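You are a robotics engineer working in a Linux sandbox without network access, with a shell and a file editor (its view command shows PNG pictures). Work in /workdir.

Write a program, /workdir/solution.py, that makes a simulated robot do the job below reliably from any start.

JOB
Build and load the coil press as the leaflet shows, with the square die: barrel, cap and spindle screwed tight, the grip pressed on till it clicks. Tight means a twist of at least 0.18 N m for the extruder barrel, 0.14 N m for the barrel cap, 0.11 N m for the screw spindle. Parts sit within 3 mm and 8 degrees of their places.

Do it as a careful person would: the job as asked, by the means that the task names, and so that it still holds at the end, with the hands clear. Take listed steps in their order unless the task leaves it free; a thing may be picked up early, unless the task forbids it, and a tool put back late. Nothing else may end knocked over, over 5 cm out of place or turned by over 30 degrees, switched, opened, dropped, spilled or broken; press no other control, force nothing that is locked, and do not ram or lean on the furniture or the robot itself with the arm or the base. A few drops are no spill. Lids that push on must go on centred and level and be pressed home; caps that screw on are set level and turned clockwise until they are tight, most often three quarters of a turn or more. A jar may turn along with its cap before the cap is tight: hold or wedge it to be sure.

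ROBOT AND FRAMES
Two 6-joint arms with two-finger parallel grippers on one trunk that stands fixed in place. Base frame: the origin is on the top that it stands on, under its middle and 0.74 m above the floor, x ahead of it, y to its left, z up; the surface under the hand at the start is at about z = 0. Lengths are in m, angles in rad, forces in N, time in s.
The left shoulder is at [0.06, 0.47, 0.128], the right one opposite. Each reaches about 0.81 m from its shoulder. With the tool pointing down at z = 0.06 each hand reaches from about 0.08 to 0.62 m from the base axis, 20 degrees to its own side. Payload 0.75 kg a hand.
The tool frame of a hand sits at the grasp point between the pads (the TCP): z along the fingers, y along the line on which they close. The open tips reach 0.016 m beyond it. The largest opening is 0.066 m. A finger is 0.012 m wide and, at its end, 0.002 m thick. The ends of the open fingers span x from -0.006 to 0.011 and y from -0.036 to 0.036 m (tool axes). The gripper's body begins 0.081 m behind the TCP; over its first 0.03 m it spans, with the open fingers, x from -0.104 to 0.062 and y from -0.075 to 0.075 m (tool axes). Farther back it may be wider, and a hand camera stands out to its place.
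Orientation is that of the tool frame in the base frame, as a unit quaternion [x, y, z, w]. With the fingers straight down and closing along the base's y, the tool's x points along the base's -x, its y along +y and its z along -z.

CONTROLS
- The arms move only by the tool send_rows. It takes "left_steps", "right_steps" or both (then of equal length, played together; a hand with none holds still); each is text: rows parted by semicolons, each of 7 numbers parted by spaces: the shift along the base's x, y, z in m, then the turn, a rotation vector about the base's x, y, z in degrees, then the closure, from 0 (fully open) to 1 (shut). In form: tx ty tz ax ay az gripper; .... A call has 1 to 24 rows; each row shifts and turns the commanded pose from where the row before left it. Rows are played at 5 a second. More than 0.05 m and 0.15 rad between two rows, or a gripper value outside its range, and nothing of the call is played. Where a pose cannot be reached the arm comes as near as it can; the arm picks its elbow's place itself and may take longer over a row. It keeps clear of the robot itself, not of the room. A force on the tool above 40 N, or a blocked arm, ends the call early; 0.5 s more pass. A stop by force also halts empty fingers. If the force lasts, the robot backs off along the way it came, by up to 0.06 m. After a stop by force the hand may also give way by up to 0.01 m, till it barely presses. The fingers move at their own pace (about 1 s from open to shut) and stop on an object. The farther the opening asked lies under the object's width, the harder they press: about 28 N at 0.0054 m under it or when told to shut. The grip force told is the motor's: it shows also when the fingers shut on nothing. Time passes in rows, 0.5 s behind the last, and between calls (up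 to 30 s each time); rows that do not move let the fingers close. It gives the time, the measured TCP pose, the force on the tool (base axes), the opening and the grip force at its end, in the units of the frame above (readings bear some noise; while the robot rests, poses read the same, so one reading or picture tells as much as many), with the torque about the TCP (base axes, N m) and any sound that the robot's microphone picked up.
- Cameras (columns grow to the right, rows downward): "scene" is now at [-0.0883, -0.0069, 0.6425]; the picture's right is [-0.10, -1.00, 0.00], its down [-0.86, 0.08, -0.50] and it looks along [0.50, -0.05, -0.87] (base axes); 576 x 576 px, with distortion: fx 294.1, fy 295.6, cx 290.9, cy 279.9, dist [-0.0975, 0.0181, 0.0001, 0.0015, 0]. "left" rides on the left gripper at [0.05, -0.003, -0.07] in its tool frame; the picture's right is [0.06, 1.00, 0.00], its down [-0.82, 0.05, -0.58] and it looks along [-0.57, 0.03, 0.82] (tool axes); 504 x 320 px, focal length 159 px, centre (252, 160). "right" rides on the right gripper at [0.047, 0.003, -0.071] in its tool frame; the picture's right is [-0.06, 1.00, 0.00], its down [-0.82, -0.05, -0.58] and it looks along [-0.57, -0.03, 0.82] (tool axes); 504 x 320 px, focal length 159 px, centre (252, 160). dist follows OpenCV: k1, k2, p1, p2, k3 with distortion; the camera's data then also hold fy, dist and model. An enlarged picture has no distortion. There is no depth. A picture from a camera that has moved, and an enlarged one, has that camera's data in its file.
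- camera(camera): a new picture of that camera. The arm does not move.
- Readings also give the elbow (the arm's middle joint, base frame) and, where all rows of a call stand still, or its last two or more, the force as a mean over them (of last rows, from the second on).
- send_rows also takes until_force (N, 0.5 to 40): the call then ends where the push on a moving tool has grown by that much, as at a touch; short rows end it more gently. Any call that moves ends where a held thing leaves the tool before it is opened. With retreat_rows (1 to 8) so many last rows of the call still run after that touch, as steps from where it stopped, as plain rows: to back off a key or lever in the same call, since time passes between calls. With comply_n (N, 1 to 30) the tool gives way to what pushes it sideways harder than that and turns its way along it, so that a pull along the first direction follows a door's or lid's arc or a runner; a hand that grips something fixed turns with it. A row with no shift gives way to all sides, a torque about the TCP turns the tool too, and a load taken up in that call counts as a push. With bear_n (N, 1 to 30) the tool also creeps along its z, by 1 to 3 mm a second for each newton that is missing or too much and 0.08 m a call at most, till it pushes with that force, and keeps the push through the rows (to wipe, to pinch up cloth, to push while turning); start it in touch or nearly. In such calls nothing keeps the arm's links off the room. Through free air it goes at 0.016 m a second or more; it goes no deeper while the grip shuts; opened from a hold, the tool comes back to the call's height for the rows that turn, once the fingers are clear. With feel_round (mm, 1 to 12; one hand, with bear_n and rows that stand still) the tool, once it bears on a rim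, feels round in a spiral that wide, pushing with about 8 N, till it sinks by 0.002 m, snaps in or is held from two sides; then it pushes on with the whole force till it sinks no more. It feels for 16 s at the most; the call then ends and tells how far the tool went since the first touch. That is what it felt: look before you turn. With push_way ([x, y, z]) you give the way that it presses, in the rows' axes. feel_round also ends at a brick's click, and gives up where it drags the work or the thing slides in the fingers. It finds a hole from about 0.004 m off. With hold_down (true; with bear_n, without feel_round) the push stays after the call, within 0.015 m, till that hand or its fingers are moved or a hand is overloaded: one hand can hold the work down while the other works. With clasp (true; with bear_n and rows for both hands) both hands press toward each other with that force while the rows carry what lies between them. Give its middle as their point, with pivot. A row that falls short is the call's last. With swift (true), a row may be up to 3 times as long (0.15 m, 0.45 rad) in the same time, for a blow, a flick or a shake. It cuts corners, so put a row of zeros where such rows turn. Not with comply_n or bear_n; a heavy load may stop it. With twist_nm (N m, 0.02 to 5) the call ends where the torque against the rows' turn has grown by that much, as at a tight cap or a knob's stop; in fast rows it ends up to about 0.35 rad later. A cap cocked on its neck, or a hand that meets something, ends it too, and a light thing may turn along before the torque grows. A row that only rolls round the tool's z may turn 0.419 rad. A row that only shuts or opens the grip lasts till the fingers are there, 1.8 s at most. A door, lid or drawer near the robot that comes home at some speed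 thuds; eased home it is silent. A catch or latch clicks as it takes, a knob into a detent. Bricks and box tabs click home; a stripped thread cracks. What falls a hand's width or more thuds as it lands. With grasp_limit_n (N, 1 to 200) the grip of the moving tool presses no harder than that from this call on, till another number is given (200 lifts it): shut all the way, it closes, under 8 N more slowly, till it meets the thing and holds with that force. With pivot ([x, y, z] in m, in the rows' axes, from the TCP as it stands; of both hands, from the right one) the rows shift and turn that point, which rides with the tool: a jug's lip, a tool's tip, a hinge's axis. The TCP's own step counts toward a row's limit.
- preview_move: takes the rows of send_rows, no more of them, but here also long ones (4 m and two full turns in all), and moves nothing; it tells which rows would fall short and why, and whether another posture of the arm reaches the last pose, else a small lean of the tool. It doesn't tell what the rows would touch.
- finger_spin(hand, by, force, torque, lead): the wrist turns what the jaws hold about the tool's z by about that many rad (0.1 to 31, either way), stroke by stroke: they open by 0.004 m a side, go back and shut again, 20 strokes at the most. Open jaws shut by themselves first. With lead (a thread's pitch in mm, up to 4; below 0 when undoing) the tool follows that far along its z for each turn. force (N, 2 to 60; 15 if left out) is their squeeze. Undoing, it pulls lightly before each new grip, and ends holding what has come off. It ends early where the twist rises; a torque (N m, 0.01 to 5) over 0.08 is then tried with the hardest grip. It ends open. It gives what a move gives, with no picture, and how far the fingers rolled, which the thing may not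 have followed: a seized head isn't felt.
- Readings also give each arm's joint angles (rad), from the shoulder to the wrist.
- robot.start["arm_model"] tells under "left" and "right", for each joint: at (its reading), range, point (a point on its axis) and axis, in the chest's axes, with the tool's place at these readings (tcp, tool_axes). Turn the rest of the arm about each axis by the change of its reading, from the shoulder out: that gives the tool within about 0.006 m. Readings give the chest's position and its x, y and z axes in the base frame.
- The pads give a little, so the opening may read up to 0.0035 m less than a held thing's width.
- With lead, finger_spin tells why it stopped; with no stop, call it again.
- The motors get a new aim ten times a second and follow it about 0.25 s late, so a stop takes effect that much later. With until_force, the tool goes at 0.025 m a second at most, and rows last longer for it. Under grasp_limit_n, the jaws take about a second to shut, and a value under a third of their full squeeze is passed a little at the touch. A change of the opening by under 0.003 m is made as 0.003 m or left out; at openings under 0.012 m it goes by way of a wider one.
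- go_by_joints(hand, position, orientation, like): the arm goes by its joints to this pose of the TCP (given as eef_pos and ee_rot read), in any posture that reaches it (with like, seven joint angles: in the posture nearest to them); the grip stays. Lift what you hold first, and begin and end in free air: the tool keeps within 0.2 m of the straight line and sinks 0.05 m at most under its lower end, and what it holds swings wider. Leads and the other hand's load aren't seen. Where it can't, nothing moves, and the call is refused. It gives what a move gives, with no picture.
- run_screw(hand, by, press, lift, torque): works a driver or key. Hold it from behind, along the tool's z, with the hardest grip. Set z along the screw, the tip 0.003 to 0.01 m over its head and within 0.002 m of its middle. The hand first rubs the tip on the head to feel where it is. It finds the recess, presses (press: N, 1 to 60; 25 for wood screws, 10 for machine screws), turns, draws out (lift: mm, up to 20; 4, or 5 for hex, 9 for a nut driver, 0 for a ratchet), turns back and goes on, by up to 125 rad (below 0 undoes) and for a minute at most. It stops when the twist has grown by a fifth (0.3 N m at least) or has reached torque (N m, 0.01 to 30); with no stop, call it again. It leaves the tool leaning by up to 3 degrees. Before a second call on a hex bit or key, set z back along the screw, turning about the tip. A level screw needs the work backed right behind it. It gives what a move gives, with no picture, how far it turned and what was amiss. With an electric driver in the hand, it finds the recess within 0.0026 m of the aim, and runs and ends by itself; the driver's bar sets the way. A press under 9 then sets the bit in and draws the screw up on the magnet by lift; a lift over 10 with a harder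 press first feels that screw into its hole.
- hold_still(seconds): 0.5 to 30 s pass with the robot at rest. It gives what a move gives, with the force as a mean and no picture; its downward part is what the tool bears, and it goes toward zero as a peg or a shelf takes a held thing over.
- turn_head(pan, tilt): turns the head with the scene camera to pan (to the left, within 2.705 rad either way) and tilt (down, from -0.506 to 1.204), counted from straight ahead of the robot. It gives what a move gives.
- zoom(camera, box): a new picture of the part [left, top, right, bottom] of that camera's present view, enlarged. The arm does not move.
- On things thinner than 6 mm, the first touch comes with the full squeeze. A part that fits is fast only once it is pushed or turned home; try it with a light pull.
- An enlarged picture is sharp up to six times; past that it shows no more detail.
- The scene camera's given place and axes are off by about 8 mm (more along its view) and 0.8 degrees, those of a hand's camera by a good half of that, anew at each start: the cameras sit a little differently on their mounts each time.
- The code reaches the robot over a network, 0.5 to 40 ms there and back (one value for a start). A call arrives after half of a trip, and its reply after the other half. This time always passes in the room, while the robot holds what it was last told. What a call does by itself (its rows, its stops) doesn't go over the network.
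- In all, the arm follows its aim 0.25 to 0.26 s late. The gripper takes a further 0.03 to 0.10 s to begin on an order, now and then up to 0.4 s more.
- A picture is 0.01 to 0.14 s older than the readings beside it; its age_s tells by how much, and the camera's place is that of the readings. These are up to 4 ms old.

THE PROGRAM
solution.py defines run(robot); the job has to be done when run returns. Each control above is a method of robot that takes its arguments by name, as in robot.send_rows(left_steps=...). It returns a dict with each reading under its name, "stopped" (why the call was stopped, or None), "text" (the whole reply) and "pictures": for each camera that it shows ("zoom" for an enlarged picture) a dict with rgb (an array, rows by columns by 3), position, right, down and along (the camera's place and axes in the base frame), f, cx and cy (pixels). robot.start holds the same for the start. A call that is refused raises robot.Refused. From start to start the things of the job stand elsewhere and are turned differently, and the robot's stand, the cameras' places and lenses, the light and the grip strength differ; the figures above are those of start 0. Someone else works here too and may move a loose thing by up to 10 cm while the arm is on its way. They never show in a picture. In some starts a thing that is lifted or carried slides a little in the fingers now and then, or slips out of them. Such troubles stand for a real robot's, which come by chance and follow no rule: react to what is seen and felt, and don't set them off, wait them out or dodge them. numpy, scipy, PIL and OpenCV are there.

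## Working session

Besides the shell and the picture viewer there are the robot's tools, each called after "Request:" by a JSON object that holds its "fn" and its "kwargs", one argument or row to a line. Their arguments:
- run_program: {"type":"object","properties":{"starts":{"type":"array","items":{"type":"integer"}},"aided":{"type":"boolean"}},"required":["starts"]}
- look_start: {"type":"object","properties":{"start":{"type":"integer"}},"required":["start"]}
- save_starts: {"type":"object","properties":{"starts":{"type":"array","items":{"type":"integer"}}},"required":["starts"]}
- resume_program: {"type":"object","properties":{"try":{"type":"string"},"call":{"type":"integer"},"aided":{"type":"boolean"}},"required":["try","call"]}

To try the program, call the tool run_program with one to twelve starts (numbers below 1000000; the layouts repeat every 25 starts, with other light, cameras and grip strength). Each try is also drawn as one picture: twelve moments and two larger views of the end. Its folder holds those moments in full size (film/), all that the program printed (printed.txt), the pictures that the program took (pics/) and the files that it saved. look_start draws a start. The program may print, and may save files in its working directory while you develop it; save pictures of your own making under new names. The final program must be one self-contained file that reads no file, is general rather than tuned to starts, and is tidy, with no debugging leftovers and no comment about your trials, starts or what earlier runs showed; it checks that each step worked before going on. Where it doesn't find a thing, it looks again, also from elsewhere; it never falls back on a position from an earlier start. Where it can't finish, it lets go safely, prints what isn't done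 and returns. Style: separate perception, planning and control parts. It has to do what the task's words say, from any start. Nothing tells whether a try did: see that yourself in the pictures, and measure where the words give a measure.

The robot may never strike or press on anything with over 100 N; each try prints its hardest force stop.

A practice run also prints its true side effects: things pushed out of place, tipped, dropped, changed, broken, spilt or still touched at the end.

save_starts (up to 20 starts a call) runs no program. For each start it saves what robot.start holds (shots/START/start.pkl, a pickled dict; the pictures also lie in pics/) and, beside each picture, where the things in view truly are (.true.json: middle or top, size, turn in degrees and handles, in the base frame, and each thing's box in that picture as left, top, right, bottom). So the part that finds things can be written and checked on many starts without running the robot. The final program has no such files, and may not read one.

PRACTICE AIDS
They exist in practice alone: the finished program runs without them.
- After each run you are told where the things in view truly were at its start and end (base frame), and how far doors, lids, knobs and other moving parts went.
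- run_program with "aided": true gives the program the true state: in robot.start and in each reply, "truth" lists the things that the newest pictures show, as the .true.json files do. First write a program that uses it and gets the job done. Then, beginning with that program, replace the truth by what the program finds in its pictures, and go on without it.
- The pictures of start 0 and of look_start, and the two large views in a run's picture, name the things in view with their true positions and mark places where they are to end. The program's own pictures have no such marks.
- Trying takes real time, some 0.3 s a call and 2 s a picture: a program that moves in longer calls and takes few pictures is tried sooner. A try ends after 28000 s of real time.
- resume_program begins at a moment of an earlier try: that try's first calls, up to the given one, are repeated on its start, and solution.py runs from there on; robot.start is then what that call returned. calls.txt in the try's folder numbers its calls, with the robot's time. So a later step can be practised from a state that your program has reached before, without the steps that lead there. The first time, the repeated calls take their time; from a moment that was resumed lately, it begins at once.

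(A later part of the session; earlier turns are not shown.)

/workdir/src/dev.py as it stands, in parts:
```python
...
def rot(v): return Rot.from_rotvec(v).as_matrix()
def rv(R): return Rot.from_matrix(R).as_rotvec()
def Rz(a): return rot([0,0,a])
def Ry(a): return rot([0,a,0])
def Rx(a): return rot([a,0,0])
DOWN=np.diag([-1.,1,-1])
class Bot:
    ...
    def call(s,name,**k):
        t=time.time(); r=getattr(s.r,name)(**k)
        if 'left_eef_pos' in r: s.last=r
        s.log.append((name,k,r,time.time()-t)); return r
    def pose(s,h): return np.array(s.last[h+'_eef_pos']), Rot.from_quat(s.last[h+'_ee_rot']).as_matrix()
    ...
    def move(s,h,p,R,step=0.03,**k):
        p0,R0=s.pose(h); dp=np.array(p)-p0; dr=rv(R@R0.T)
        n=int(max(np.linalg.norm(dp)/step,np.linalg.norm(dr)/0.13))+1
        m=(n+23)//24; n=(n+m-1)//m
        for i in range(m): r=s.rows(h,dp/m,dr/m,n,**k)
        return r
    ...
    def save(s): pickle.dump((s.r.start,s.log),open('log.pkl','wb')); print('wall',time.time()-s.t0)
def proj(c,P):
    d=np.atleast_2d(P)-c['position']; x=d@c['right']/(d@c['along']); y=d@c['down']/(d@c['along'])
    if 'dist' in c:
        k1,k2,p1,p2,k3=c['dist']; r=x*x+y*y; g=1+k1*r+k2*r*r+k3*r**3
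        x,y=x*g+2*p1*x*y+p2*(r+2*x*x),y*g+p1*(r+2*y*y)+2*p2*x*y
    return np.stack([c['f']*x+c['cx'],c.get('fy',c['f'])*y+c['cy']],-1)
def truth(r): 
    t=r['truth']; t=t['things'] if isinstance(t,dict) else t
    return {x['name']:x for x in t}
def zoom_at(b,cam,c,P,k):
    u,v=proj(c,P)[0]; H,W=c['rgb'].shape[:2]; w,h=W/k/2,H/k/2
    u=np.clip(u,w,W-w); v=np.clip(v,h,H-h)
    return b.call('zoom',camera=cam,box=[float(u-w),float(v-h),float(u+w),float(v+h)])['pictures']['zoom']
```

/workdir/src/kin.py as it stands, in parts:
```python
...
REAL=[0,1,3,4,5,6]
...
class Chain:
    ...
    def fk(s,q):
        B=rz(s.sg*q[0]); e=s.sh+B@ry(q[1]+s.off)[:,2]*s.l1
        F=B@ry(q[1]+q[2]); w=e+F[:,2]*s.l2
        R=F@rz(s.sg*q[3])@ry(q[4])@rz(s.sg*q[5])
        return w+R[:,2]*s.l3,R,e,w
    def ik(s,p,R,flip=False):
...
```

View /workdir/view/a.png

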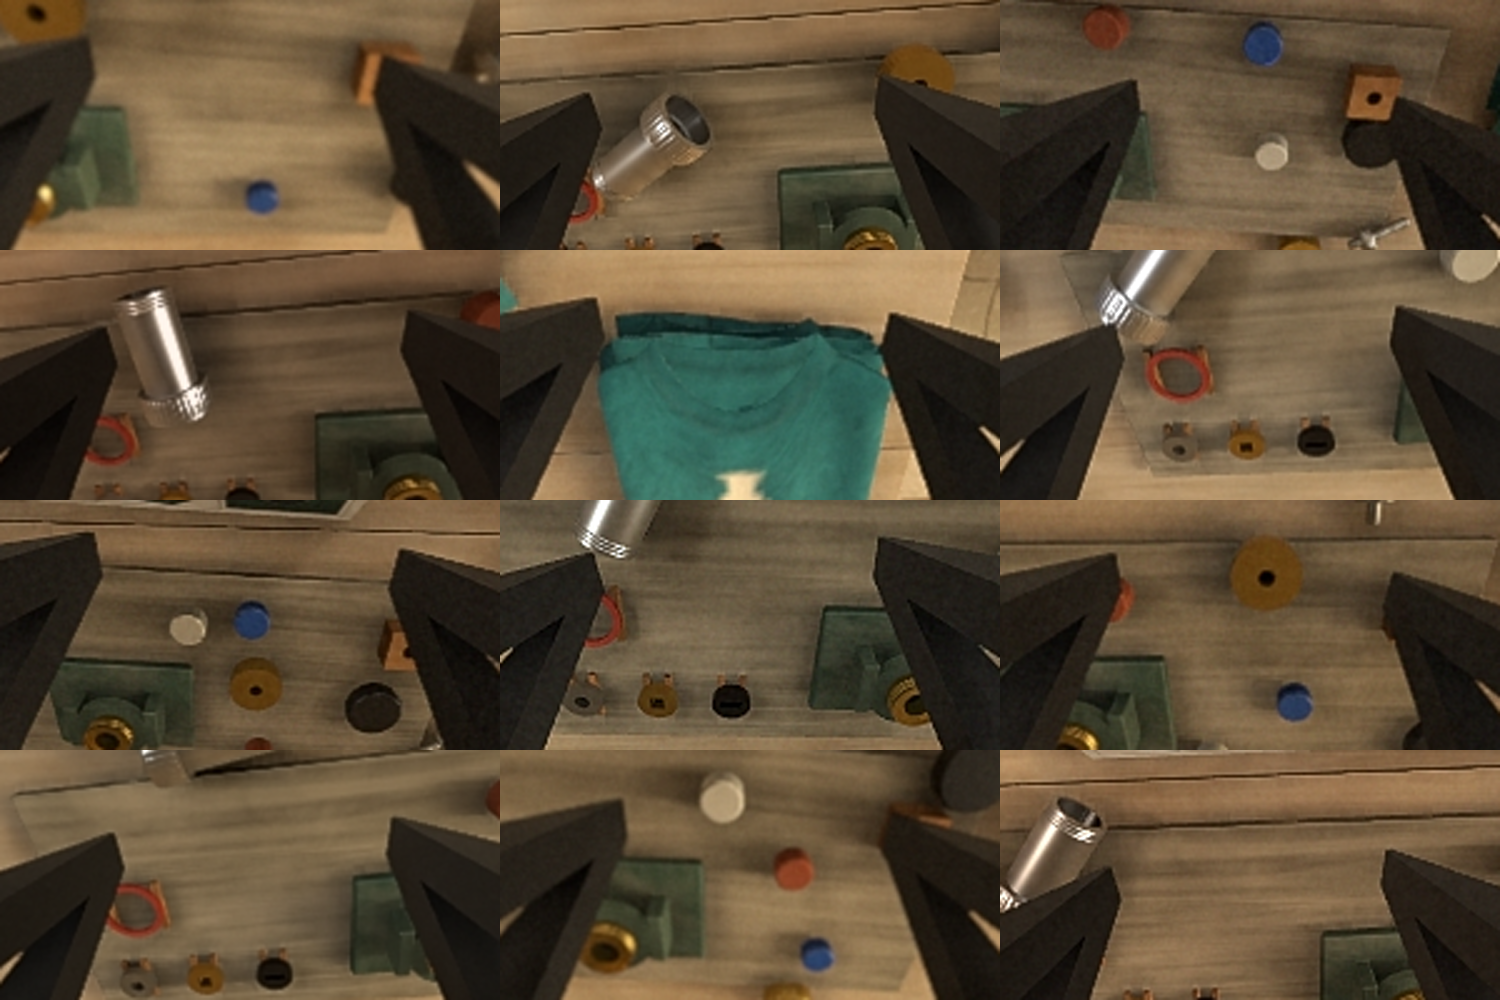

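```bash
cd /workdir && cat >> src/dev.py <<'E'
from kin import Chain, REAL
def qread(b,h):
    c=Chain(b.r.start,h); return c,c.ik(*b.pose(h))
def jmove(b,h,dq,n=1,**k):
    c,q=qread(b,h); P=[c.fk(q+np.array(dq)*i/n)[:2] for i in range(n+1)]
    rows=[' '.join('%.6f'%v for v in [*(P[i+1][0]-P[i][0]),*np.degrees(rv(P[i+1][1]@P[i][1].T)),b.grip[h]]) for i in range(n)]
    return b.call('send_rows',**{h+'_steps':';'.join(rows)},**k)
E
cat > solution.py <<'E'
import sys; sys.path.insert(0,'/workdir/src')
from dev import *
def run(robot):
    b=Bot(robot); D=[]
    try:
        T=truth(robot.start); h='right'; S=np.array(T['extruder stand']['centre'])+[0,0,0.02]
        c0=robot.start['pictures'][h]; p,R=b.pose(h); mt={k:R.T@(c0[k]-(p if k=='position' else 0)) for k in ['position','right','down','along']}
        def cam():
            p,R=b.pose(h); c=dict(c0); c.update({k:R@v+(p if k=='position' else 0) for k,v in mt.items()}); return c
        def snap(tag,k=2):
            z=zoom_at(b,h,cam(),S,k) if k>1 else b.call('camera',camera=h)['pictures'][h]
            D.append((tag,b.last,z))
        b.move('left',[0.25,0.35,0.25],DOWN)
        b.move(h,[0.33,-0.27,0.1],DOWN)
        for g in [0,0.2,0.4,0.6,0.8,1,0]:
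            b.rows(h,[0,0,0],[0,0,0],6,g); snap('fing',1)
            z=b.call('zoom',camera=h,box=[168,95,336,201.67])['pictures']['zoom']; D.append(('fingz',b.last,z))
        b.move(h,[0.33,-0.27,0.17],DOWN)
        b.move(h,[S[0],S[1],0.17],DOWN); b.move(h,[S[0],S[1],0.125],DOWN)
        jmove(b,h,[0,0,0,0,0,-2.4],20)
        for i in range(9): snap('roll'); jmove(b,h,[0,0,0,0,0,0.45],4)
        jmove(b,h,[0,0,0,0,0,-1.65],14)
        b.move(h,[S[0]-0.025,S[1],0.135],DOWN)
        for j,st in enumerate([0.005,0.012,0.008,0.012,0.006,0.012]):
            for s in [1]*4+[-1]*8+[1]*4:
                dq=np.zeros(6); dq[j]=s*st; jmove(b,h,dq); snap(('step',j,s*st))
        for dx,dy,z,yaw,tx,ty in [(-.05,0,.15,0,0,0),(0,.05,.15,-1.5,0,0),(0,-.05,.15,1.5,0,0),(0,-.08,.15,1.0,.6,0),(0,-.12,.13,1.5,.9,0),(0.03,0.0,.14,0,0,.4),(-.03,-.03,.25,0.5,0,0),(-.03,0.04,.14,0,-.3,0)]:
            p,R=b.pose(h); b.move(h,[p[0],p[1],0.18],R)
            b.move(h,[S[0]+dx,S[1]+dy,z],Rx(tx)@Ry(ty)@Rz(yaw)@DOWN); snap('view')
    finally: b.save(); pickle.dump(D,open('D.pkl','wb'))
E
cat > src/vis0.py <<'E'
import numpy as np, cv2
from kin import rot, rv
class View:
    """A picture with its pinhole model; pose maps camera axes to the working frame."""
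    def __init__(s,pic,R=None,p=None):
        s.rgb=pic['rgb']; s.f=pic['f']; s.c=np.array([pic['cx'],pic['cy']])-0.5
        s.R=np.column_stack([pic['right'],pic['down'],pic['along']]) if R is None else R
        s.p=np.array(pic['position']) if p is None else p
        s.img=cv2.GaussianBlur(np.log(s.rgb.astype(np.float32)+25),(0,0),1.0)
    def project(s,P):
        d=(P-s.p)@s.R; return s.f*d[...,:2]/d[...,2:]+s.c
    def ray(s,u): 
        d=np.append((np.asarray(u)-s.c)/s.f,1); return s.R@d
    def sample(s,u):
        u=u.astype(np.float32); v=u.reshape(len(u),-1,2)
        return cv2.remap(s.img,v[...,0],v[...,1],cv2.INTER_LINEAR,borderMode=cv2.BORDER_REPLICATE).reshape(u.shape[:-1]+(3,))
    def profile(s,u,n,L):
        t=n[:,::-1]*[1,-1]; k=np.arange(-L-1,L+2)
        I=s.sample(u[:,None,None]+n[:,None,None]*k[None,:,None,None]+t[:,None,None]*np.array([-2,0,2])[None,None,:,None]).mean(2)
        return np.linalg.norm(I[:,2:]-I[:,:-2],axis=2)/2
    def edges(s,u,n,sig):
        L=int(2.5*sig)+2; g=s.profile(u,n,L); k=np.arange(-L+1,L); m=g[:,1:-1]
        sc=((m>=g[:,:-2])&(m>g[:,2:]))*m**2/(m**2+0.03**2)*np.exp(-0.5*(k/sig)**2)
        i=sc.argmax(1); a=np.arange(len(u)); l,c,r=g[a,i],g[a,i+1],g[a,i+2]
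        d=k[i]+0.5*(l-r)/np.minimum(l-2*c+r,-1e-9)
        H,W=s.rgb.shape[:2]; ok=(u>3).all(1)&(u[:,0]<W-4)&(u[:,1]<H-4)&(sc[a,i]>0)
        return np.where(ok,d,0),ok*c**2/(c**2+0.03**2)
class Shape:
    def __init__(s,rings=(),circles=(),flanks=(),boxes=(),lines=()):
        s.rings=np.array(rings,float).reshape(-1,4)/1000; s.circles=np.array(circles,float).reshape(-1,2)/1000
        s.flanks=np.array(flanks,float).reshape(-1,3)/1000; s.boxes=np.array(boxes,float).reshape(-1,2,3)/1000; s.lines=np.array(lines,float).reshape(-1,2,3)/1000
    def inside(s,P,e=0.0003):
        r=np.hypot(P[...,0],P[...,1]); z=P[...,2]; m=np.zeros(r.shape,bool)
        for z0,z1,ri,ro in s.rings: m|=(z>z0+e)&(z<z1-e)&(r<ro-e)&((r>ri+e)|(ri==0))
        for lo,hi in s.boxes: m|=((P>lo+e)&(P<hi-e)).all(-1)
        return m
    def outline(s,eye,counts=None,step=0.002):
        P,T,N=[],[],[]
        def add(fn,length):
            n=counts[len(N)] if counts else max(3,int(length/step)); N.append(n); p,t=fn((np.arange(n)+.5)/n); P.append(p); T.append(t)
        def line(a,b): add(lambda k:(a+k[:,None]*(b-a),np.tile((b-a)/np.linalg.norm(b-a),(len(k),1))),np.linalg.norm(b-a))
        for z,r in s.circles: add(lambda k:(np.c_[r*np.cos(2*np.pi*k),r*np.sin(2*np.pi*k),z+0*k],np.c_[-np.sin(2*np.pi*k),np.cos(2*np.pi*k),0*k]),2*np.pi*r)
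        for z0,z1,r in s.flanks:
            d=np.hypot(eye[0],eye[1])
            for sg in (-1,1):
                a=np.arctan2(eye[1],eye[0])+sg*np.arccos(min(r/d,1)); line(np.array([r*np.cos(a),r*np.sin(a),z0]),np.array([r*np.cos(a),r*np.sin(a),z1]))
        for a,b in s.lines: line(a,b)
        return np.vstack(P),np.vstack(T),N
    def visible(s,P,eye):
        d=eye-P; d/=np.linalg.norm(d,axis=1)[:,None]; k=0.0008*1.13**np.arange(42)
        return ~s.inside(P[:,None]+d[:,None]*k[None,:,None]).any(1)
def normals(v,W,T):
    u=v.project(W); t=v.project(W+T*1e-4)-u; t/=np.linalg.norm(t,axis=1)[:,None]+1e-12
    return u,t[:,::-1]*[1,-1]
def draw(v,shape,R,p,im=None,k=2,col=(0,255,0)):
    if im is None: im=cv2.resize(v.rgb[:,:,::-1],None,fx=k,fy=k,interpolation=cv2.INTER_CUBIC)
    eye=R.T@(v.p-p); P,T,_=shape.outline(eye); P=P[shape.visible(P,eye)]
    for u in v.project(P@R.T+p): cv2.circle(im,tuple(int(x) for x in ((u+.5)*k-.5)*16),12,col,-1,cv2.LINE_AA,4)
    return im
def fit(v,shape,R,p,sigs=(10,7,5,4,3,2,2,1.5,1.5),mask=None,tilt=0.1):
    R0=R
    for sig in sigs:
        eye=R.T@(v.p-p); P,T,_=shape.outline(eye); ok=shape.visible(P,eye); P,T=P[ok],T[ok]
        W=P@R.T+p; u,n=normals(v,W,T@R.T); d,w=v.edges(u,n,sig)
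        if mask is not None: w=w*mask(u)
        z=(W-v.p)@v.R; G=np.c_[n,-(n*z[:,:2]).sum(1)/z[:,2]]*v.f/z[:,2:]@v.R.T
        J=np.c_[G,np.cross(W-p,G)]; x=np.zeros(6); lam=np.r_[[1/0.02**2]*3,[1/tilt**2]*3]*sig**2*4
        for _ in range(4):
            ww=w/(1+((d-J@x)/(0.5*sig))**2)
            x=np.linalg.solve(J.T@(J*ww[:,None])+np.diag(lam),J.T@(ww*d)+lam*np.r_[0,0,0,rv(R0@R.T)])
        p=p+x[:3]; R=rot(x[3:])@R
    return R,p,float((w*np.exp(-0.5*(d/1.0)**2)).mean())
E
```

```text
(no output)
```

Request:
{"fn": "run_program", "kwargs": {
  "starts": [8],
  "aided": true
}}

```text
start 8: the program ran to its end; ended at 139 s after 263 calls; force stops 0; side effects: none; picture: runs/007_start8/film.png
truly, at the start (base frame, m): extruder stand middle [0.17, -0.025, 0.046], turned -90.0 degrees; sealing ring middle [0.21, 0.245, 0.023], turned -90.0 degrees; square die middle [0.12, 0.195, 0.023], turned -90.0 degrees; terracotta clay plug middle [0.236, -0.213, 0.024], turned 29.0 degrees; white clay plug middle [0.13, -0.137, 0.024], turned 170.0 degrees; extruder piston middle [0.034, -0.185, 0.01], turned 180.0 degrees; extruder barrel middle [0.022, 0.281, 0.029], turned 123.0 degrees; barrel cap middle [0.33, -0.169, 0.02], turned 162.0 degrees; screw spindle middle [0.297, -0.283, 0.024], turned -8.0 degrees; black hand grip middle [0.194, -0.317, 0.022], turned -40.0 degrees; coil press leaflet middle [0.493, 0.004, 0.133], turned -88.0 degrees; coil press ware board middle [0.19, -0.025, 0.02], turned -90.0 degrees; strap die middle [0.12, 0.125, 0.023], turned -90.0 degrees; round die middle [0.12, 0.265, 0.023], turned -90.0 degrees; blue towel middle [0.377, 0.441, 0.019], its own corners [[0.434, 0.523, 0.001], [0.484, 0.376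, 0.002], [0.388, 0.366, 0.029], [0.263, 0.481, 0.001]], 25% lying open; teal t-shirt middle [0.318, -0.515, 0.035], its own corners (two of the hem, then the upper outer ends) [[0.238, -0.509, 0.002], [0.317, -0.489, 0.001], [0.336, -0.613, 0.001], [0.258, -0.441, 0.003]], the middle of its top edge [0.411, -0.567, 0.002], 18% lying open
truly, at the end (base frame, m): extruder stand middle [0.17, -0.025, 0.046], turned -90.0 degrees; sealing ring middle [0.21, 0.245, 0.023], turned -90.0 degrees; square die middle [0.12, 0.195, 0.023], turned -90.0 degrees; terracotta clay plug middle [0.236, -0.213, 0.024], turned 29.0 degrees; white clay plug middle [0.13, -0.137, 0.024], turned 170.0 degrees; extruder piston middle [0.034, -0.185, 0.01], turned 180.0 degrees; extruder barrel middle [0.022, 0.281, 0.029], turned 123.0 degrees; barrel cap middle [0.33, -0.169, 0.02], turned 162.0 degrees; black hand grip middle [0.194, -0.317, 0.022], turned -40.0 degrees; coil press ware board middle [0.19, -0.025, 0.02], turned -90.0 degrees; strap die middle [0.12, 0.125, 0.023], turned -90.0 degrees; round die middle [0.12, 0.265, 0.023], turned -90.0 degrees; blue towel middle [0.377, 0.441, 0.019], its own corners [[0.434, 0.523, 0.001], [0.484, 0.376, 0.002], [0.388, 0.366, 0.029], [0.263, 0.481, 0.001]], 25% lying open; coil press leaflet middle [0.493, 0.004, 0.133], turned -88.0 degrees
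wall 89.06015634536743
```

```bash
cd /workdir && cat > exp/a3.py <<'E'
import sys; sys.path.insert(0,'/workdir/src')
from dev import *
D=pickle.load(open('runs/007_start8/D.pkl','rb'))
ims=[z['rgb'][:,:,::-1] for t,r,z in D if t=='view']+[D[14][2]['rgb'][:,:,::-1]]+[D[i][2]['rgb'][:,:,::-1] for i in (0,6,11)]
cv2.imwrite('view/a.png',np.vstack([np.hstack(ims[i:i+3]) for i in range(0,12,3)]))
for t,r,c in D:
    if t in('view','fing'):
        h='right';p=np.array(r[h+'_eef_pos']); R=Rot.from_quat(r[h+'_ee_rot']).as_matrix()
        print(t,(R.T@(c['position']-p)*1000).round(1),R.T@c['along'],r['right_opening'])
E
python3 exp/a3.py
```

```text
fing [ 49.    2.8 -70.9] [-0.5737 -0.0326  0.8185] 0.066
fing [ 49.    2.8 -70.8] [-0.5736 -0.0341  0.8184] 0.053
fing [ 49.    2.7 -70.9] [-0.5737 -0.0325  0.8185] 0.04
fing [ 49.    2.9 -70.9] [-0.5737 -0.0339  0.8184] 0.026
fing [ 48.7   2.9 -71. ] [-0.5739 -0.0337  0.8182] 0.013
fing [ 48.7   2.9 -71. ] [-0.5738 -0.0349  0.8183] 0.0
fing [ 48.9   2.7 -70.9] [-0.5735 -0.0334  0.8186] 0.066
view [ 49.2   2.7 -70.9] [-0.5728 -0.0334  0.819 ] 0.066
view [ 47.8   1.4 -71.1] [-0.5732 -0.0346  0.8187] 0.066
view [ 47.5   4.2 -70.9] [-0.5742 -0.0317  0.818 ] 0.066
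view [ 48.5   3.8 -71. ] [-0.5739 -0.0353  0.8182] 0.066
view [ 48.3   4.3 -70.9] [-0.5744 -0.0339  0.8179] 0.066
view [ 48.6   3.3 -70.6] [-0.573  -0.034   0.8189] 0.066
view [ 48.9   3.5 -70.9] [-0.5733 -0.0345  0.8187] 0.066
view [ 48.7   3.2 -70.8] [-0.5736 -0.0348  0.8184] 0.066
```

View /workdir/view/a.png

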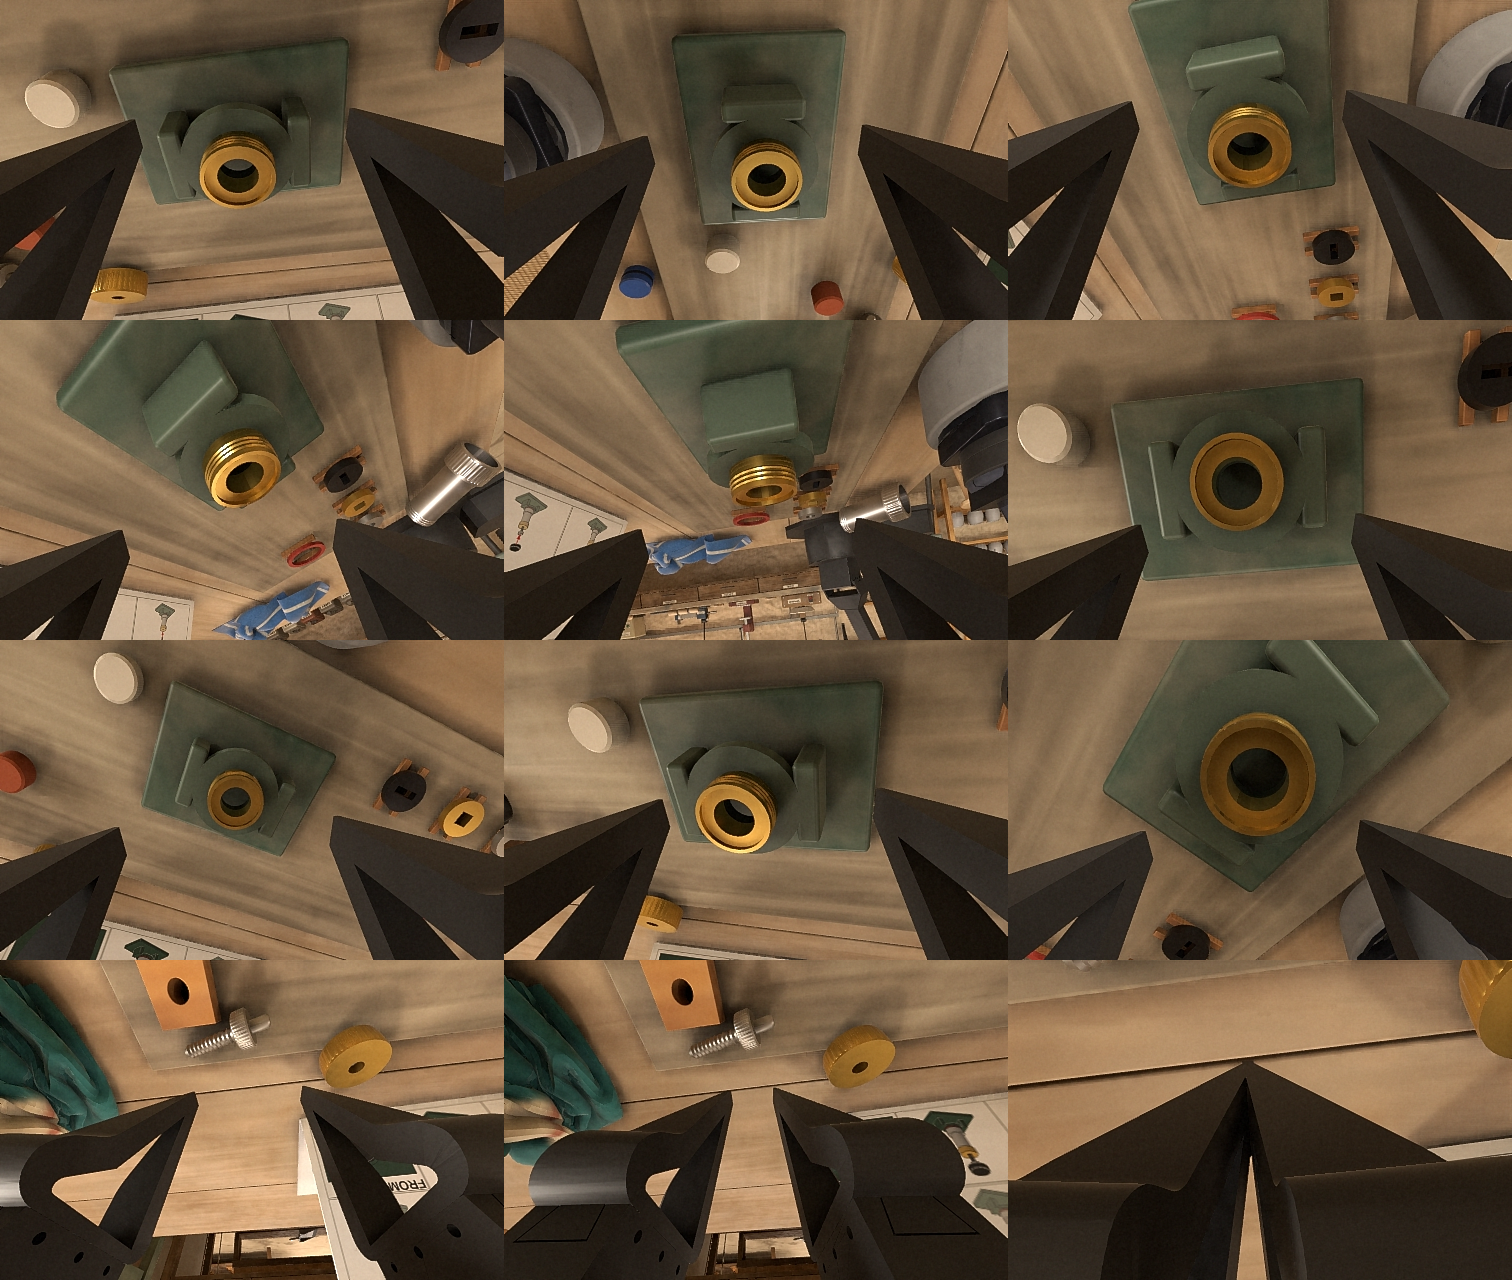

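```bash
cd /workdir && cat >> src/vis0.py <<'E'
def shift_search(v,shape,R,p,L=40,mask=None):
    eye=R.T@(v.p-p); P,T,_=shape.outline(eye); ok=shape.visible(P,eye); P,T=P[ok],T[ok]
    u,n=normals(v,P@R.T+p,T@R.T); im=cv2.GaussianBlur(v.img,(0,0),1.5)
    gx,gy=cv2.Sobel(im,-1,1,0)/8,cv2.Sobel(im,-1,0,1)/8; H,W=gx.shape[:2]; acc=np.zeros((2*L+1,2*L+1),np.float32)
    B=[]
    for a in np.arange(8)*np.pi/8:
        g=((gx*np.cos(a)+gy*np.sin(a))**2).sum(2); h=((gy*np.cos(a)-gx*np.sin(a))**2).sum(2); B.append(np.pad((np.maximum(g-h,0)/(g+h+0.015**2)).astype(np.float32),L))
    for (x,y),m in zip(np.round(u).astype(int),n):
        if 0<=x<W and 0<=y<H: acc+=B[int(round(np.arctan2(m[1],m[0])/np.pi*8))%8][y:y+2*L+1,x:x+2*L+1]
    y,x=np.unravel_index(acc.argmax(),acc.shape); z=((p-v.p)@v.R)[2]
    return p+v.R@np.array([x-L,y-L,0])*z/v.f
def bundle(views,poses,make,prm,free,sigs=(4,3,2,2,1.5,1.5,1,1),masks=None):
    prm=dict(prm); poses=list(poses); K=len(free)
    for sig in sigs:
        A=np.zeros((K+6*len(views),)*2); b=np.zeros(len(A)); sh=make(prm)
        for i,(v,(R,p)) in enumerate(zip(views,poses)):
            eye=R.T@(v.p-p); P,T,N=sh.outline(eye,step=0.001); ok=sh.visible(P,eye)
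            dP=[(make({**prm,k:prm[k]+0.01}).outline(eye,N)[0]-P)[ok]@R.T/0.01 for k in free]
            W=P[ok]@R.T+p; u,n=normals(v,W,T[ok]@R.T); d,w=v.edges(u,n,sig); w=w/(1+(d/(0.5*sig))**2)
            z=(W-v.p)@v.R; G=np.c_[n,-(n*z[:,:2]).sum(1)/z[:,2]]*v.f/z[:,2:]@v.R.T
            J=np.zeros((len(W),len(A))); J[:,:K]=np.array([(G*x).sum(1) for x in dP]).T; J[:,K+6*i:K+6*i+6]=np.c_[G,np.cross(W-p,G)]
            A+=J.T@(J*w[:,None]); b+=J.T@(w*d)
        x=np.linalg.solve(A+np.diag([5.]*K+([1e3]*3+[1e2]*3)*len(views)),b)
        for j,k in enumerate(free): prm[k]+=x[j]
        poses=[(rot(x[K+6*i+3:K+6*i+6])@R,p+x[K+6*i:K+6*i+3]) for i,(R,p) in enumerate(poses)]
    return {k:round(float(x),2) for k,x in prm.items()},poses
def rect(x0,x1,y0,y1,z): return [((x0,y0,z),(x1,y0,z)),((x1,y0,z),(x1,y1,z)),((x1,y1,z),(x0,y1,z)),((x0,y1,z),(x0,y0,z))]
def mont(ims,nc,f='view/a.png'):
    ims=list(ims)
    while len(ims)%nc: ims.append(ims[0]*0)
    cv2.imwrite('/workdir/'+f,np.vstack([np.hstack(ims[i:i+nc]) for i in range(0,len(ims),nc)]))
E
cat > exp/a4.py <<'E'
import sys; sys.path.insert(0,'/workdir/src')
from dev import *; from vis0 import *
D=pickle.load(open('runs/007_start8/D.pkl','rb'))
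V=[View(z) for t,r,z in D if t in('view','roll')]
def make(m):
    g=type('o',(),m)
    return Shape(rings=[(g.fz-10,g.fz,g.rb,g.fr),(g.fz-1,68-g.dr,g.rb,g.ro),(g.fz-1,68,g.rr,g.ro)],
      circles=[(68,g.rt),(68,g.rr),(68-g.dr,g.rb),(g.fz,g.fr),(g.fz,g.r2)],
      boxes=[((-75,-55,0),(75,55,g.bz)),((g.w0,-g.wy,0),(g.w1,g.wy,g.wz)),((-g.w1,-g.wy,0),(-g.w0,g.wy,g.wz))],
      lines=rect(-75,75,-55,55,g.bz)+rect(g.w0,g.w1,-g.wy,g.wy,g.wz)+rect(-g.w1,-g.w0,-g.wy,g.wy,g.wz))
prm=dict(fz=52,fr=34,rb=12,dr=4,ro=21.5,rt=22,r2=22,rr=19,bz=12,w0=34,w1=46,wy=25,wz=48)
poses=[]
for v in V:
    R,p=Rz(-np.pi/2),np.array([.17,-.025,.012]); p=shift_search(v,make(prm),R,p); R,p,s=fit(v,make(prm),R,p); poses.append((R,p))
for it in range(3):
    prm,poses=bundle(V,poses,make,prm,[k for k in prm if k!='ro']); print(prm)
    poses=[fit(v,make(prm),R,p,sigs=(6,4,3,2,2))[:2] for v,(R,p) in zip(V,poses)]
for R,p in poses: print((p+R[:,2]*.068)*1000,np.degrees(rv(R@Rz(np.pi/2))).round(2))
pickle.dump((prm,poses),open('exp/stand.pkl','wb'))
def crop(i):
    im=draw(V[i],make(prm),*poses[i],k=2); u=V[i].project(poses[i][1]+[0,0,.04])*2; x=int(np.clip(u[0]-250,0,508)); y=int(np.clip(u[1]-220,0,200)); return im[y:y+440,x:x+500]
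mont([crop(i) for i in (0,10,11,12,13,14)],3)
E
python3 exp/a4.py
```

```text
{'fz': 49.83, 'fr': 35.19, 'rb': 11.9, 'dr': 3.04, 'ro': 21.5, 'rt': 21.67, 'r2': 21.51, 'rr': 19.25, 'bz': 12.81, 'w0': 33.08, 'w1': 45.32, 'wy': 24.28, 'wz': 47.64}
{'fz': 49.84, 'fr': 35.23, 'rb': 11.91, 'dr': 3.04, 'ro': 21.5, 'rt': 21.7, 'r2': 21.52, 'rr': 19.27, 'bz': 13.14, 'w0': 32.22, 'w1': 45.31, 'wy': 23.93, 'wz': 47.77}
{'fz': 49.83, 'fr': 35.23, 'rb': 11.91, 'dr': 3.04, 'ro': 21.5, 'rt': 21.7, 'r2': 21.52, 'rr': 19.27, 'bz': 13.21, 'w0': 32.01, 'w1': 45.31, 'wy': 23.65, 'wz': 47.79}
[174.6595 -30.0528  75.5701] [-1.78  0.33  3.24]
[175.6867 -30.6224  75.5811] [-1.62  0.46  2.84]
[176.8146 -31.1474  75.4329] [-1.51  0.44  2.91]
[177.1851 -32.2815  75.6611] [-1.54  0.38  2.83]
[177.2768 -33.5298  75.9059] [-1.61  0.29  2.94]
[176.6177 -34.8222  75.9426] [-1.85  0.58  2.49]
[175.6192 -35.189   75.9449] [-1.87  0.67  3.02]
[174.4874 -35.5381  75.9052] [-2.15  0.65  3.34]
[173.2911 -35.2624  75.5906] [-2.23  0.27  3.34]
[177.5553 -33.5374  73.9178] [-1.15 -0.4   3.22]
[175.221  -37.8638  75.2623] [-1.43 -0.55  3.39]
[173.1304 -31.4392  73.688 ] [-1.31  0.67  2.99]
[172.0324 -29.2691  70.0522] [-1.29 -0.8   2.88]
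[164.3114 -21.1662  77.56  ] [ 0.44 -0.93  3.45]
[172.2233 -35.1268  76.1357] [-0.53  0.42  3.17]
[176.8755 -35.6931  71.4732] [-0.54  0.95  3.82]
[178.1483 -35.1234  78.204 ] [-1.99  0.8   3.67]
```

View /workdir/view/a.png

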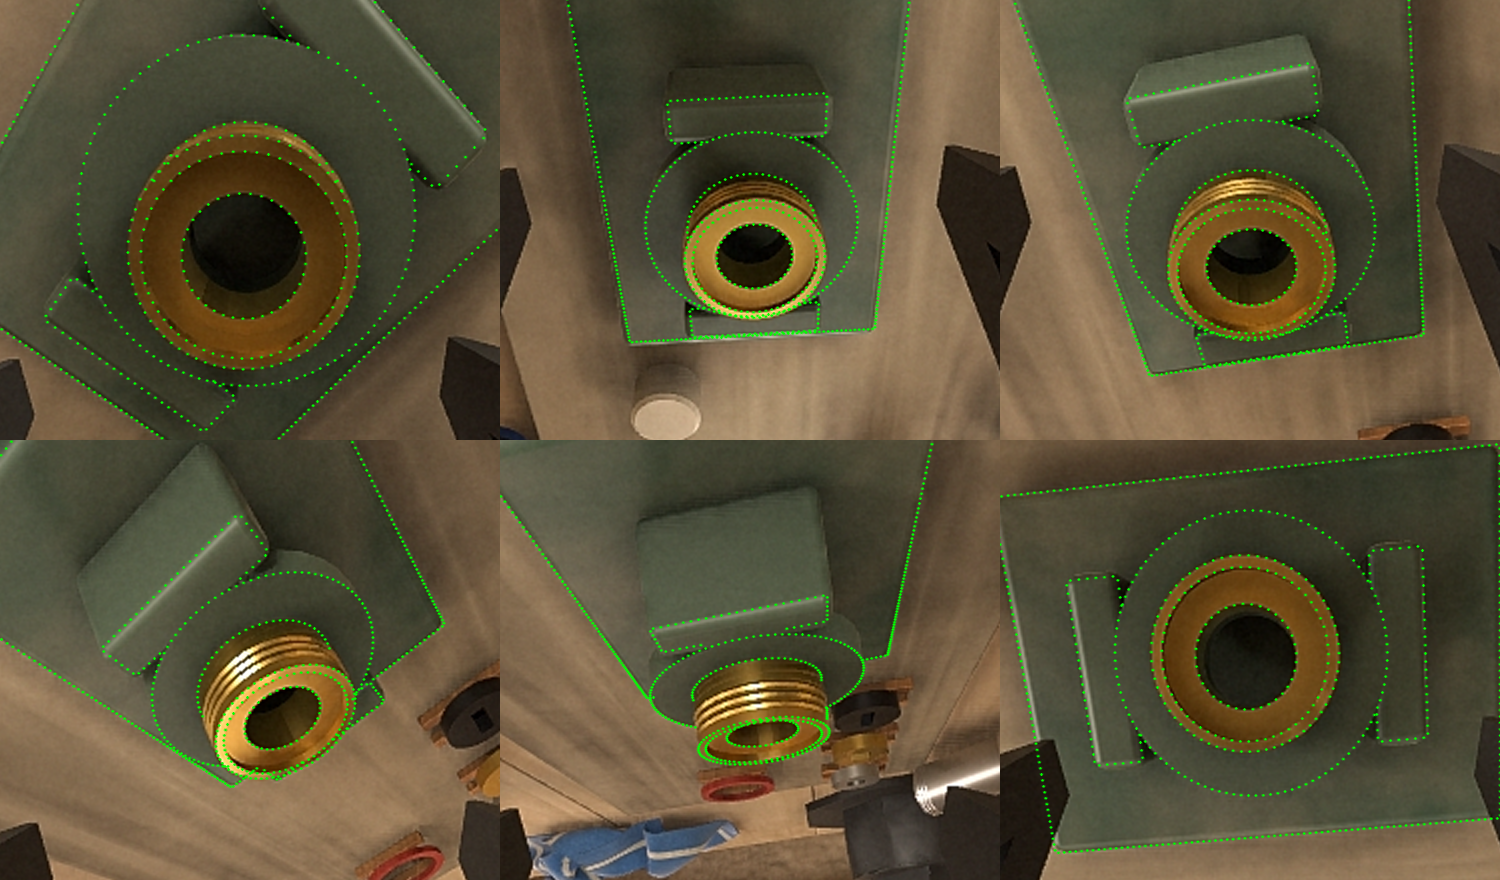

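```bash
cd /workdir && cat > exp/a5.py <<'E'
import sys; sys.path.insert(0,'/workdir/src')
from dev import *; from vis0 import *
D=pickle.load(open('runs/007_start8/D.pkl','rb')); st,log=pickle.load(open('runs/007_start8/log.pkl','rb')); c=Chain(st,'right')
sh=Shape(rings=[(40,50,12,35),(49,65,12,21.4),(49,68,19.1,21.4)],circles=[(68,21.6),(68,19.1),(65,11.9),(50,35.1),(50,21.5)],boxes=[((-75,-55,0),(75,55,13)),((32,-24.5,0),(45.5,24.5,49)),((-45.5,-24.5,0),(-32,24.5,49))],lines=rect(-75,75,-55,55,13.2))
def jac(q):
    p,R=c.fk(q)[:2]; J=[]
    for j in range(6):
        p2,R2=c.fk(q+np.eye(6)[j]*1e-5)[:2]; J.append(np.r_[p2-p,rv(R2@R.T)]/1e-5)
    return np.array(J).T
out=[]
for t,r,z in D:
    if t[0]!='step': continue
    v=View(z); R,p=Rz(-np.pi/2+.05),np.array([.175,-.033,.007]); p=shift_search(v,sh,R,p); R,p,s=fit(v,sh,R,p); R,p,s=fit(v,sh,R,p,sigs=(2,1.5,1.5))
    q=c.ik(np.array(r['right_eef_pos']),Rot.from_quat(r['right_ee_rot']).as_matrix()); tau=jac(q).T@np.r_[r['right_wrist_force'],r['right_moment']]
    out.append((t,q,tau,(p+R[:,2]*.068),rv(R@Rz(np.pi/2))))
for j in range(6):
    o=[x for x in out if x[0][1]==j]; cum=np.cumsum([x[0][2] for x in o])
    print('joint',j); f=lambda a,n=1:' '.join(f'%6.{n}f'%x for x in a)
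    print(' cmd ',f(cum*1000)); print(' q   ',f([(x[1][j]-o[0][1][j])*1000 for x in o])); print(' tau ',f([x[2][j] for x in o],2))
    for k in range(3): print(' app'+'xyz'[k],f([(x[3][k]-o[0][3][k])*1000 for x in o]))
E
python3 exp/a5.py
```

```text
joint 0
 cmd     5.0   10.0   15.0   20.0   15.0   10.0    5.0   -0.0   -5.0  -10.0  -15.0  -20.0  -15.0  -10.0   -5.0   -0.0
 q       0.0    3.8    9.1   13.1   13.3   10.8    6.9   -1.6   -5.4   -8.0  -13.8  -20.9  -20.9  -13.4  -10.4   -5.0
 tau   -0.33  -0.24   0.09  -0.09   0.28  -0.16   0.11  -0.13  -0.12   0.01   0.46   0.07  -0.05  -0.09  -0.48  -0.37
 appx    0.0   -0.4    0.3   -0.0   -0.0   -0.3    0.4   -0.4   -0.7   -0.7   -0.8   -1.1   -1.2   -0.7   -0.6   -0.8
 appy    0.0    0.1    0.1    0.2    0.3    0.7    0.3    0.4    0.1    0.0   -0.1   -0.4   -0.4   -0.2   -0.1    0.2
 appz    0.0    1.5    0.2   -0.0   -0.0    1.5   -0.2    1.3    1.4    1.2    1.1    1.1    1.0    1.0    1.2    1.3
joint 1
 cmd    12.0   24.0   36.0   48.0   36.0   24.0   12.0    0.0  -12.0  -24.0  -36.0  -48.0  -36.0  -24.0  -12.0   -0.0
 q       0.0   -0.2    5.9   14.2   13.4   14.5   13.8   10.4   -5.7  -15.4  -29.6  -31.8  -35.1  -34.1  -32.8  -28.3
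 tau   -0.18   0.36   0.22  -0.78  -0.98   0.03   1.20   2.51   1.09   1.78   0.66   3.49   0.13  -0.89  -1.48  -0.01
 appx    0.0    0.1   -0.1    0.0    0.0   -0.2    0.5   -0.1    0.1   -0.8   -1.6   -1.3   -1.2    0.3   -0.9    0.1
 appy    0.0   -0.0    0.3    0.1    0.1    0.3    0.2    0.2    0.0   -0.2    0.2   -0.1   -0.2   -0.1   -0.3   -0.6
 appz    0.0   -0.0   -0.1   -0.0    0.1    0.2   -1.1    0.1   -0.2   -2.1   -2.0   -2.2   -2.7   -0.4   -2.5   -0.5
joint 2
 cmd     8.0   16.0   24.0   32.0   24.0   16.0    8.0    0.0   -8.0  -16.0  -24.0  -32.0  -24.0  -16.0   -8.0    0.0
 q       0.0   -1.5    8.4   18.9   18.7   13.6    8.4    2.8  -11.0  -16.1  -25.2  -30.2  -29.8  -27.0  -22.5  -11.1
 tau   -2.76  -2.01  -2.49  -2.40  -0.55   4.93   5.01   4.46   5.03   5.21   4.83   4.91  -2.73   0.44  -2.25  -2.53
 appx    0.0    2.3    0.1    1.3    0.4    1.3    0.8    1.7    2.0    1.9    2.1    2.3    2.4    2.1    2.0    1.3
 appy    0.0   -0.5    0.0    0.1   -0.3    0.0   -0.3    0.0   -0.1   -0.1   -0.0   -0.3   -0.2   -0.3   -0.2   -0.7
 appz    0.0    0.3   -0.0    1.8   -0.1    1.7   -0.0    1.8    1.8    1.7    2.2    1.6    1.9    1.9    2.0   -0.4
joint 3
 cmd    12.0   24.0   36.0   48.0   36.0   24.0   12.0    0.0  -12.0  -24.0  -36.0  -48.0  -36.0  -24.0  -12.0   -0.0
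 q       0.0   14.7   25.1   37.5   25.1   18.7    6.4   -6.4  -18.7  -29.1  -41.5  -56.2  -51.8  -37.1  -23.1  -12.7
 tau   -0.16  -0.14  -0.03  -0.09  -0.27   0.36  -0.03   0.13  -0.02  -0.06  -0.02   0.27  -0.21  -0.19   0.21  -0.05
 appx    0.0   -0.7    0.2   -0.9   -0.9   -0.6   -1.3   -0.7   -2.1   -1.0   -0.7   -0.5   -0.5   -1.9   -0.5   -0.8
 appy    0.0    0.6    1.0    1.3    1.2    0.9    0.6    0.7    1.1    0.2    0.0   -0.0   -0.0    0.4    0.6    0.7
 appz    0.0    4.3   -0.5    4.1    4.2    4.2    1.9    4.2    2.3    2.2    4.1    4.0    4.2    2.1    4.2    4.1
joint 4
 cmd     6.0   12.0   18.0   24.0   18.0   12.0    6.0    0.0   -6.0  -12.0  -18.0  -24.0  -18.0  -12.0   -6.0   -0.0
 q       0.0    3.4    9.4   15.9   15.3    9.2    9.1    0.3   -5.8  -12.2  -21.2  -26.8  -27.2  -19.1  -11.1   -8.6
 tau    0.70  -1.12   1.04   0.87   0.84  -0.24   0.50   0.00   1.21   1.03   1.08   0.01  -1.21   0.85   1.26  -0.06
 appx    0.0    0.4   -0.5   -0.5   -0.5   -0.7   -0.7    0.2   -0.3   -1.0   -0.3   -0.0   -0.0    0.3   -0.2    0.2
 appy    0.0    0.0    0.3    0.2    0.1   -0.0    0.0    0.1    0.1    0.1    0.1    0.0    0.0   -0.2    0.2   -0.2
 appz    0.0   -0.7    0.9    0.9    0.9    0.7    0.8   -0.6    0.8   -1.2    0.9    1.0    1.0   -0.8    1.0   -3.0
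joint 5
 cmd    12.0   24.0   36.0   48.0   36.0   24.0   12.0    0.0  -12.0  -24.0  -36.0  -48.0  -36.0  -24.0  -12.0   -0.0
 q       0.0    7.7   18.1   34.5   31.3   12.1    6.5   -9.4  -15.5  -27.1  -43.7  -47.4  -49.1  -38.7  -27.4  -14.0
 tau    0.01  -0.00  -0.05  -0.01   0.05   0.01   0.08   0.01   0.09   0.02   0.01   0.05   0.01  -0.04   0.00  -0.03
 appx    0.0   -1.8   -0.3   -0.3   -0.1   -0.7   -1.7   -0.1   -0.1    0.9   -0.1   -1.2   -0.9   -0.6    0.6   -0.5
 appy    0.0    0.3   -0.0   -0.3   -0.3   -0.5    0.4    0.0    0.1   -0.2    0.0   -0.1   -0.2   -0.3   -0.4   -0.5
 appz    0.0   -1.7    0.1    0.0    0.0   -2.0   -1.7    0.1   -0.1   -1.3   -0.3   -2.3   -2.3   -2.2   -1.3   -2.0
```

```bash
cd /workdir && cat > exp/a6.py <<'E'
import sys; sys.path.insert(0,'/workdir/src')
from dev import *; from vis0 import *
D=pickle.load(open('runs/007_start8/D.pkl','rb'))
rings=[(40,50,12,35),(49,65,12,21.4),(49,68,19.1,21.4)];boxes=[((-75,-55,0),(75,55,13)),((32,-24.5,0),(45.5,24.5,49)),((-45.5,-24.5,0),(-32,24.5,49))]
cs=[(68,21.6),(68,19.1),(65,11.9),(50,35.1),(50,21.5)]
S={'top':Shape(rings,cs,boxes=boxes,lines=rect(-75,75,-55,55,13.2)),
 'both':Shape(rings,cs+[(65,19.1)],boxes=boxes,lines=rect(-75,75,-55,55,13.2)+rect(-75,75,-55,55,0.8)),
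 'circ':Shape(rings,cs+[(65,19.1)],boxes=boxes)}
Z=[z for t,r,z in D if t[0]=='step'][::4]
for nm,sh in S.items():
  for multi in (0,1):
    o=[];t0=time.time()
    for z in Z:
        v=View(z); R,p=Rz(-np.pi/2+.05),np.array([.175,-.033,.007]); p=shift_search(v,sh,R,p); best=fit(v,sh,R,p)
        if multi:
            for k in (-.03,-.015,.015,.03):
                R,p,s=best; c=fit(v,sh,R,p+(p+R[:,2]*.06-v.p)*k,sigs=(3,2,2,1.5,1.5))
                if c[2]>s: best=c
        R,p,s=best; o.append(np.r_[(p+R[:,2]*.068)*1000,np.degrees(rv(R@Rz(np.pi/2))),s])
    o=np.array(o); print(nm,multi,o.mean(0),o.std(0),round((time.time()-t0)/len(Z),2))
    if nm=='both' and multi: im=draw(v,sh,R,p,k=3)
cv2.imwrite('view/a.png',im[100:900,300:1300])
E
python3 exp/a6.py
```

```text
top 0 [176.1546 -34.0047  75.1821  -1.4502  -0.1791   3.1637   0.6368] [0.6481 0.3229 1.1357 0.2652 0.6139 0.1661 0.0841] 0.19
top 1 [176.3396 -33.9015  75.5511  -1.7141   0.0743   3.1437   0.6983] [0.3835 0.2873 1.4962 0.1201 0.4824 0.0749 0.0499] 0.34
both 0 [176.9218 -34.1026  74.7759  -1.1944  -0.5426   3.0026   0.6629] [0.3802 0.248  0.433  0.2875 0.2154 0.147  0.0159] 0.22
both 1 [176.3852 -33.9428  75.8246  -1.6585   0.0765   3.2351   0.6771] [0.3315 0.2483 0.4074 0.1495 0.1761 0.1374 0.0135] 0.43
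circ 0 [176.2677 -33.9507  76.0346  -1.4828   0.0318   2.8646   0.7405] [0.2666 0.2692 0.1585 0.0923 0.1693 0.0001 0.0127] 0.16
circ 1 [176.2695 -33.9459  76.0283  -1.5304   0.0137   2.8649   0.7422] [0.2665 0.2697 0.1593 0.0964 0.1705 0.0006 0.013 ] 0.25
```

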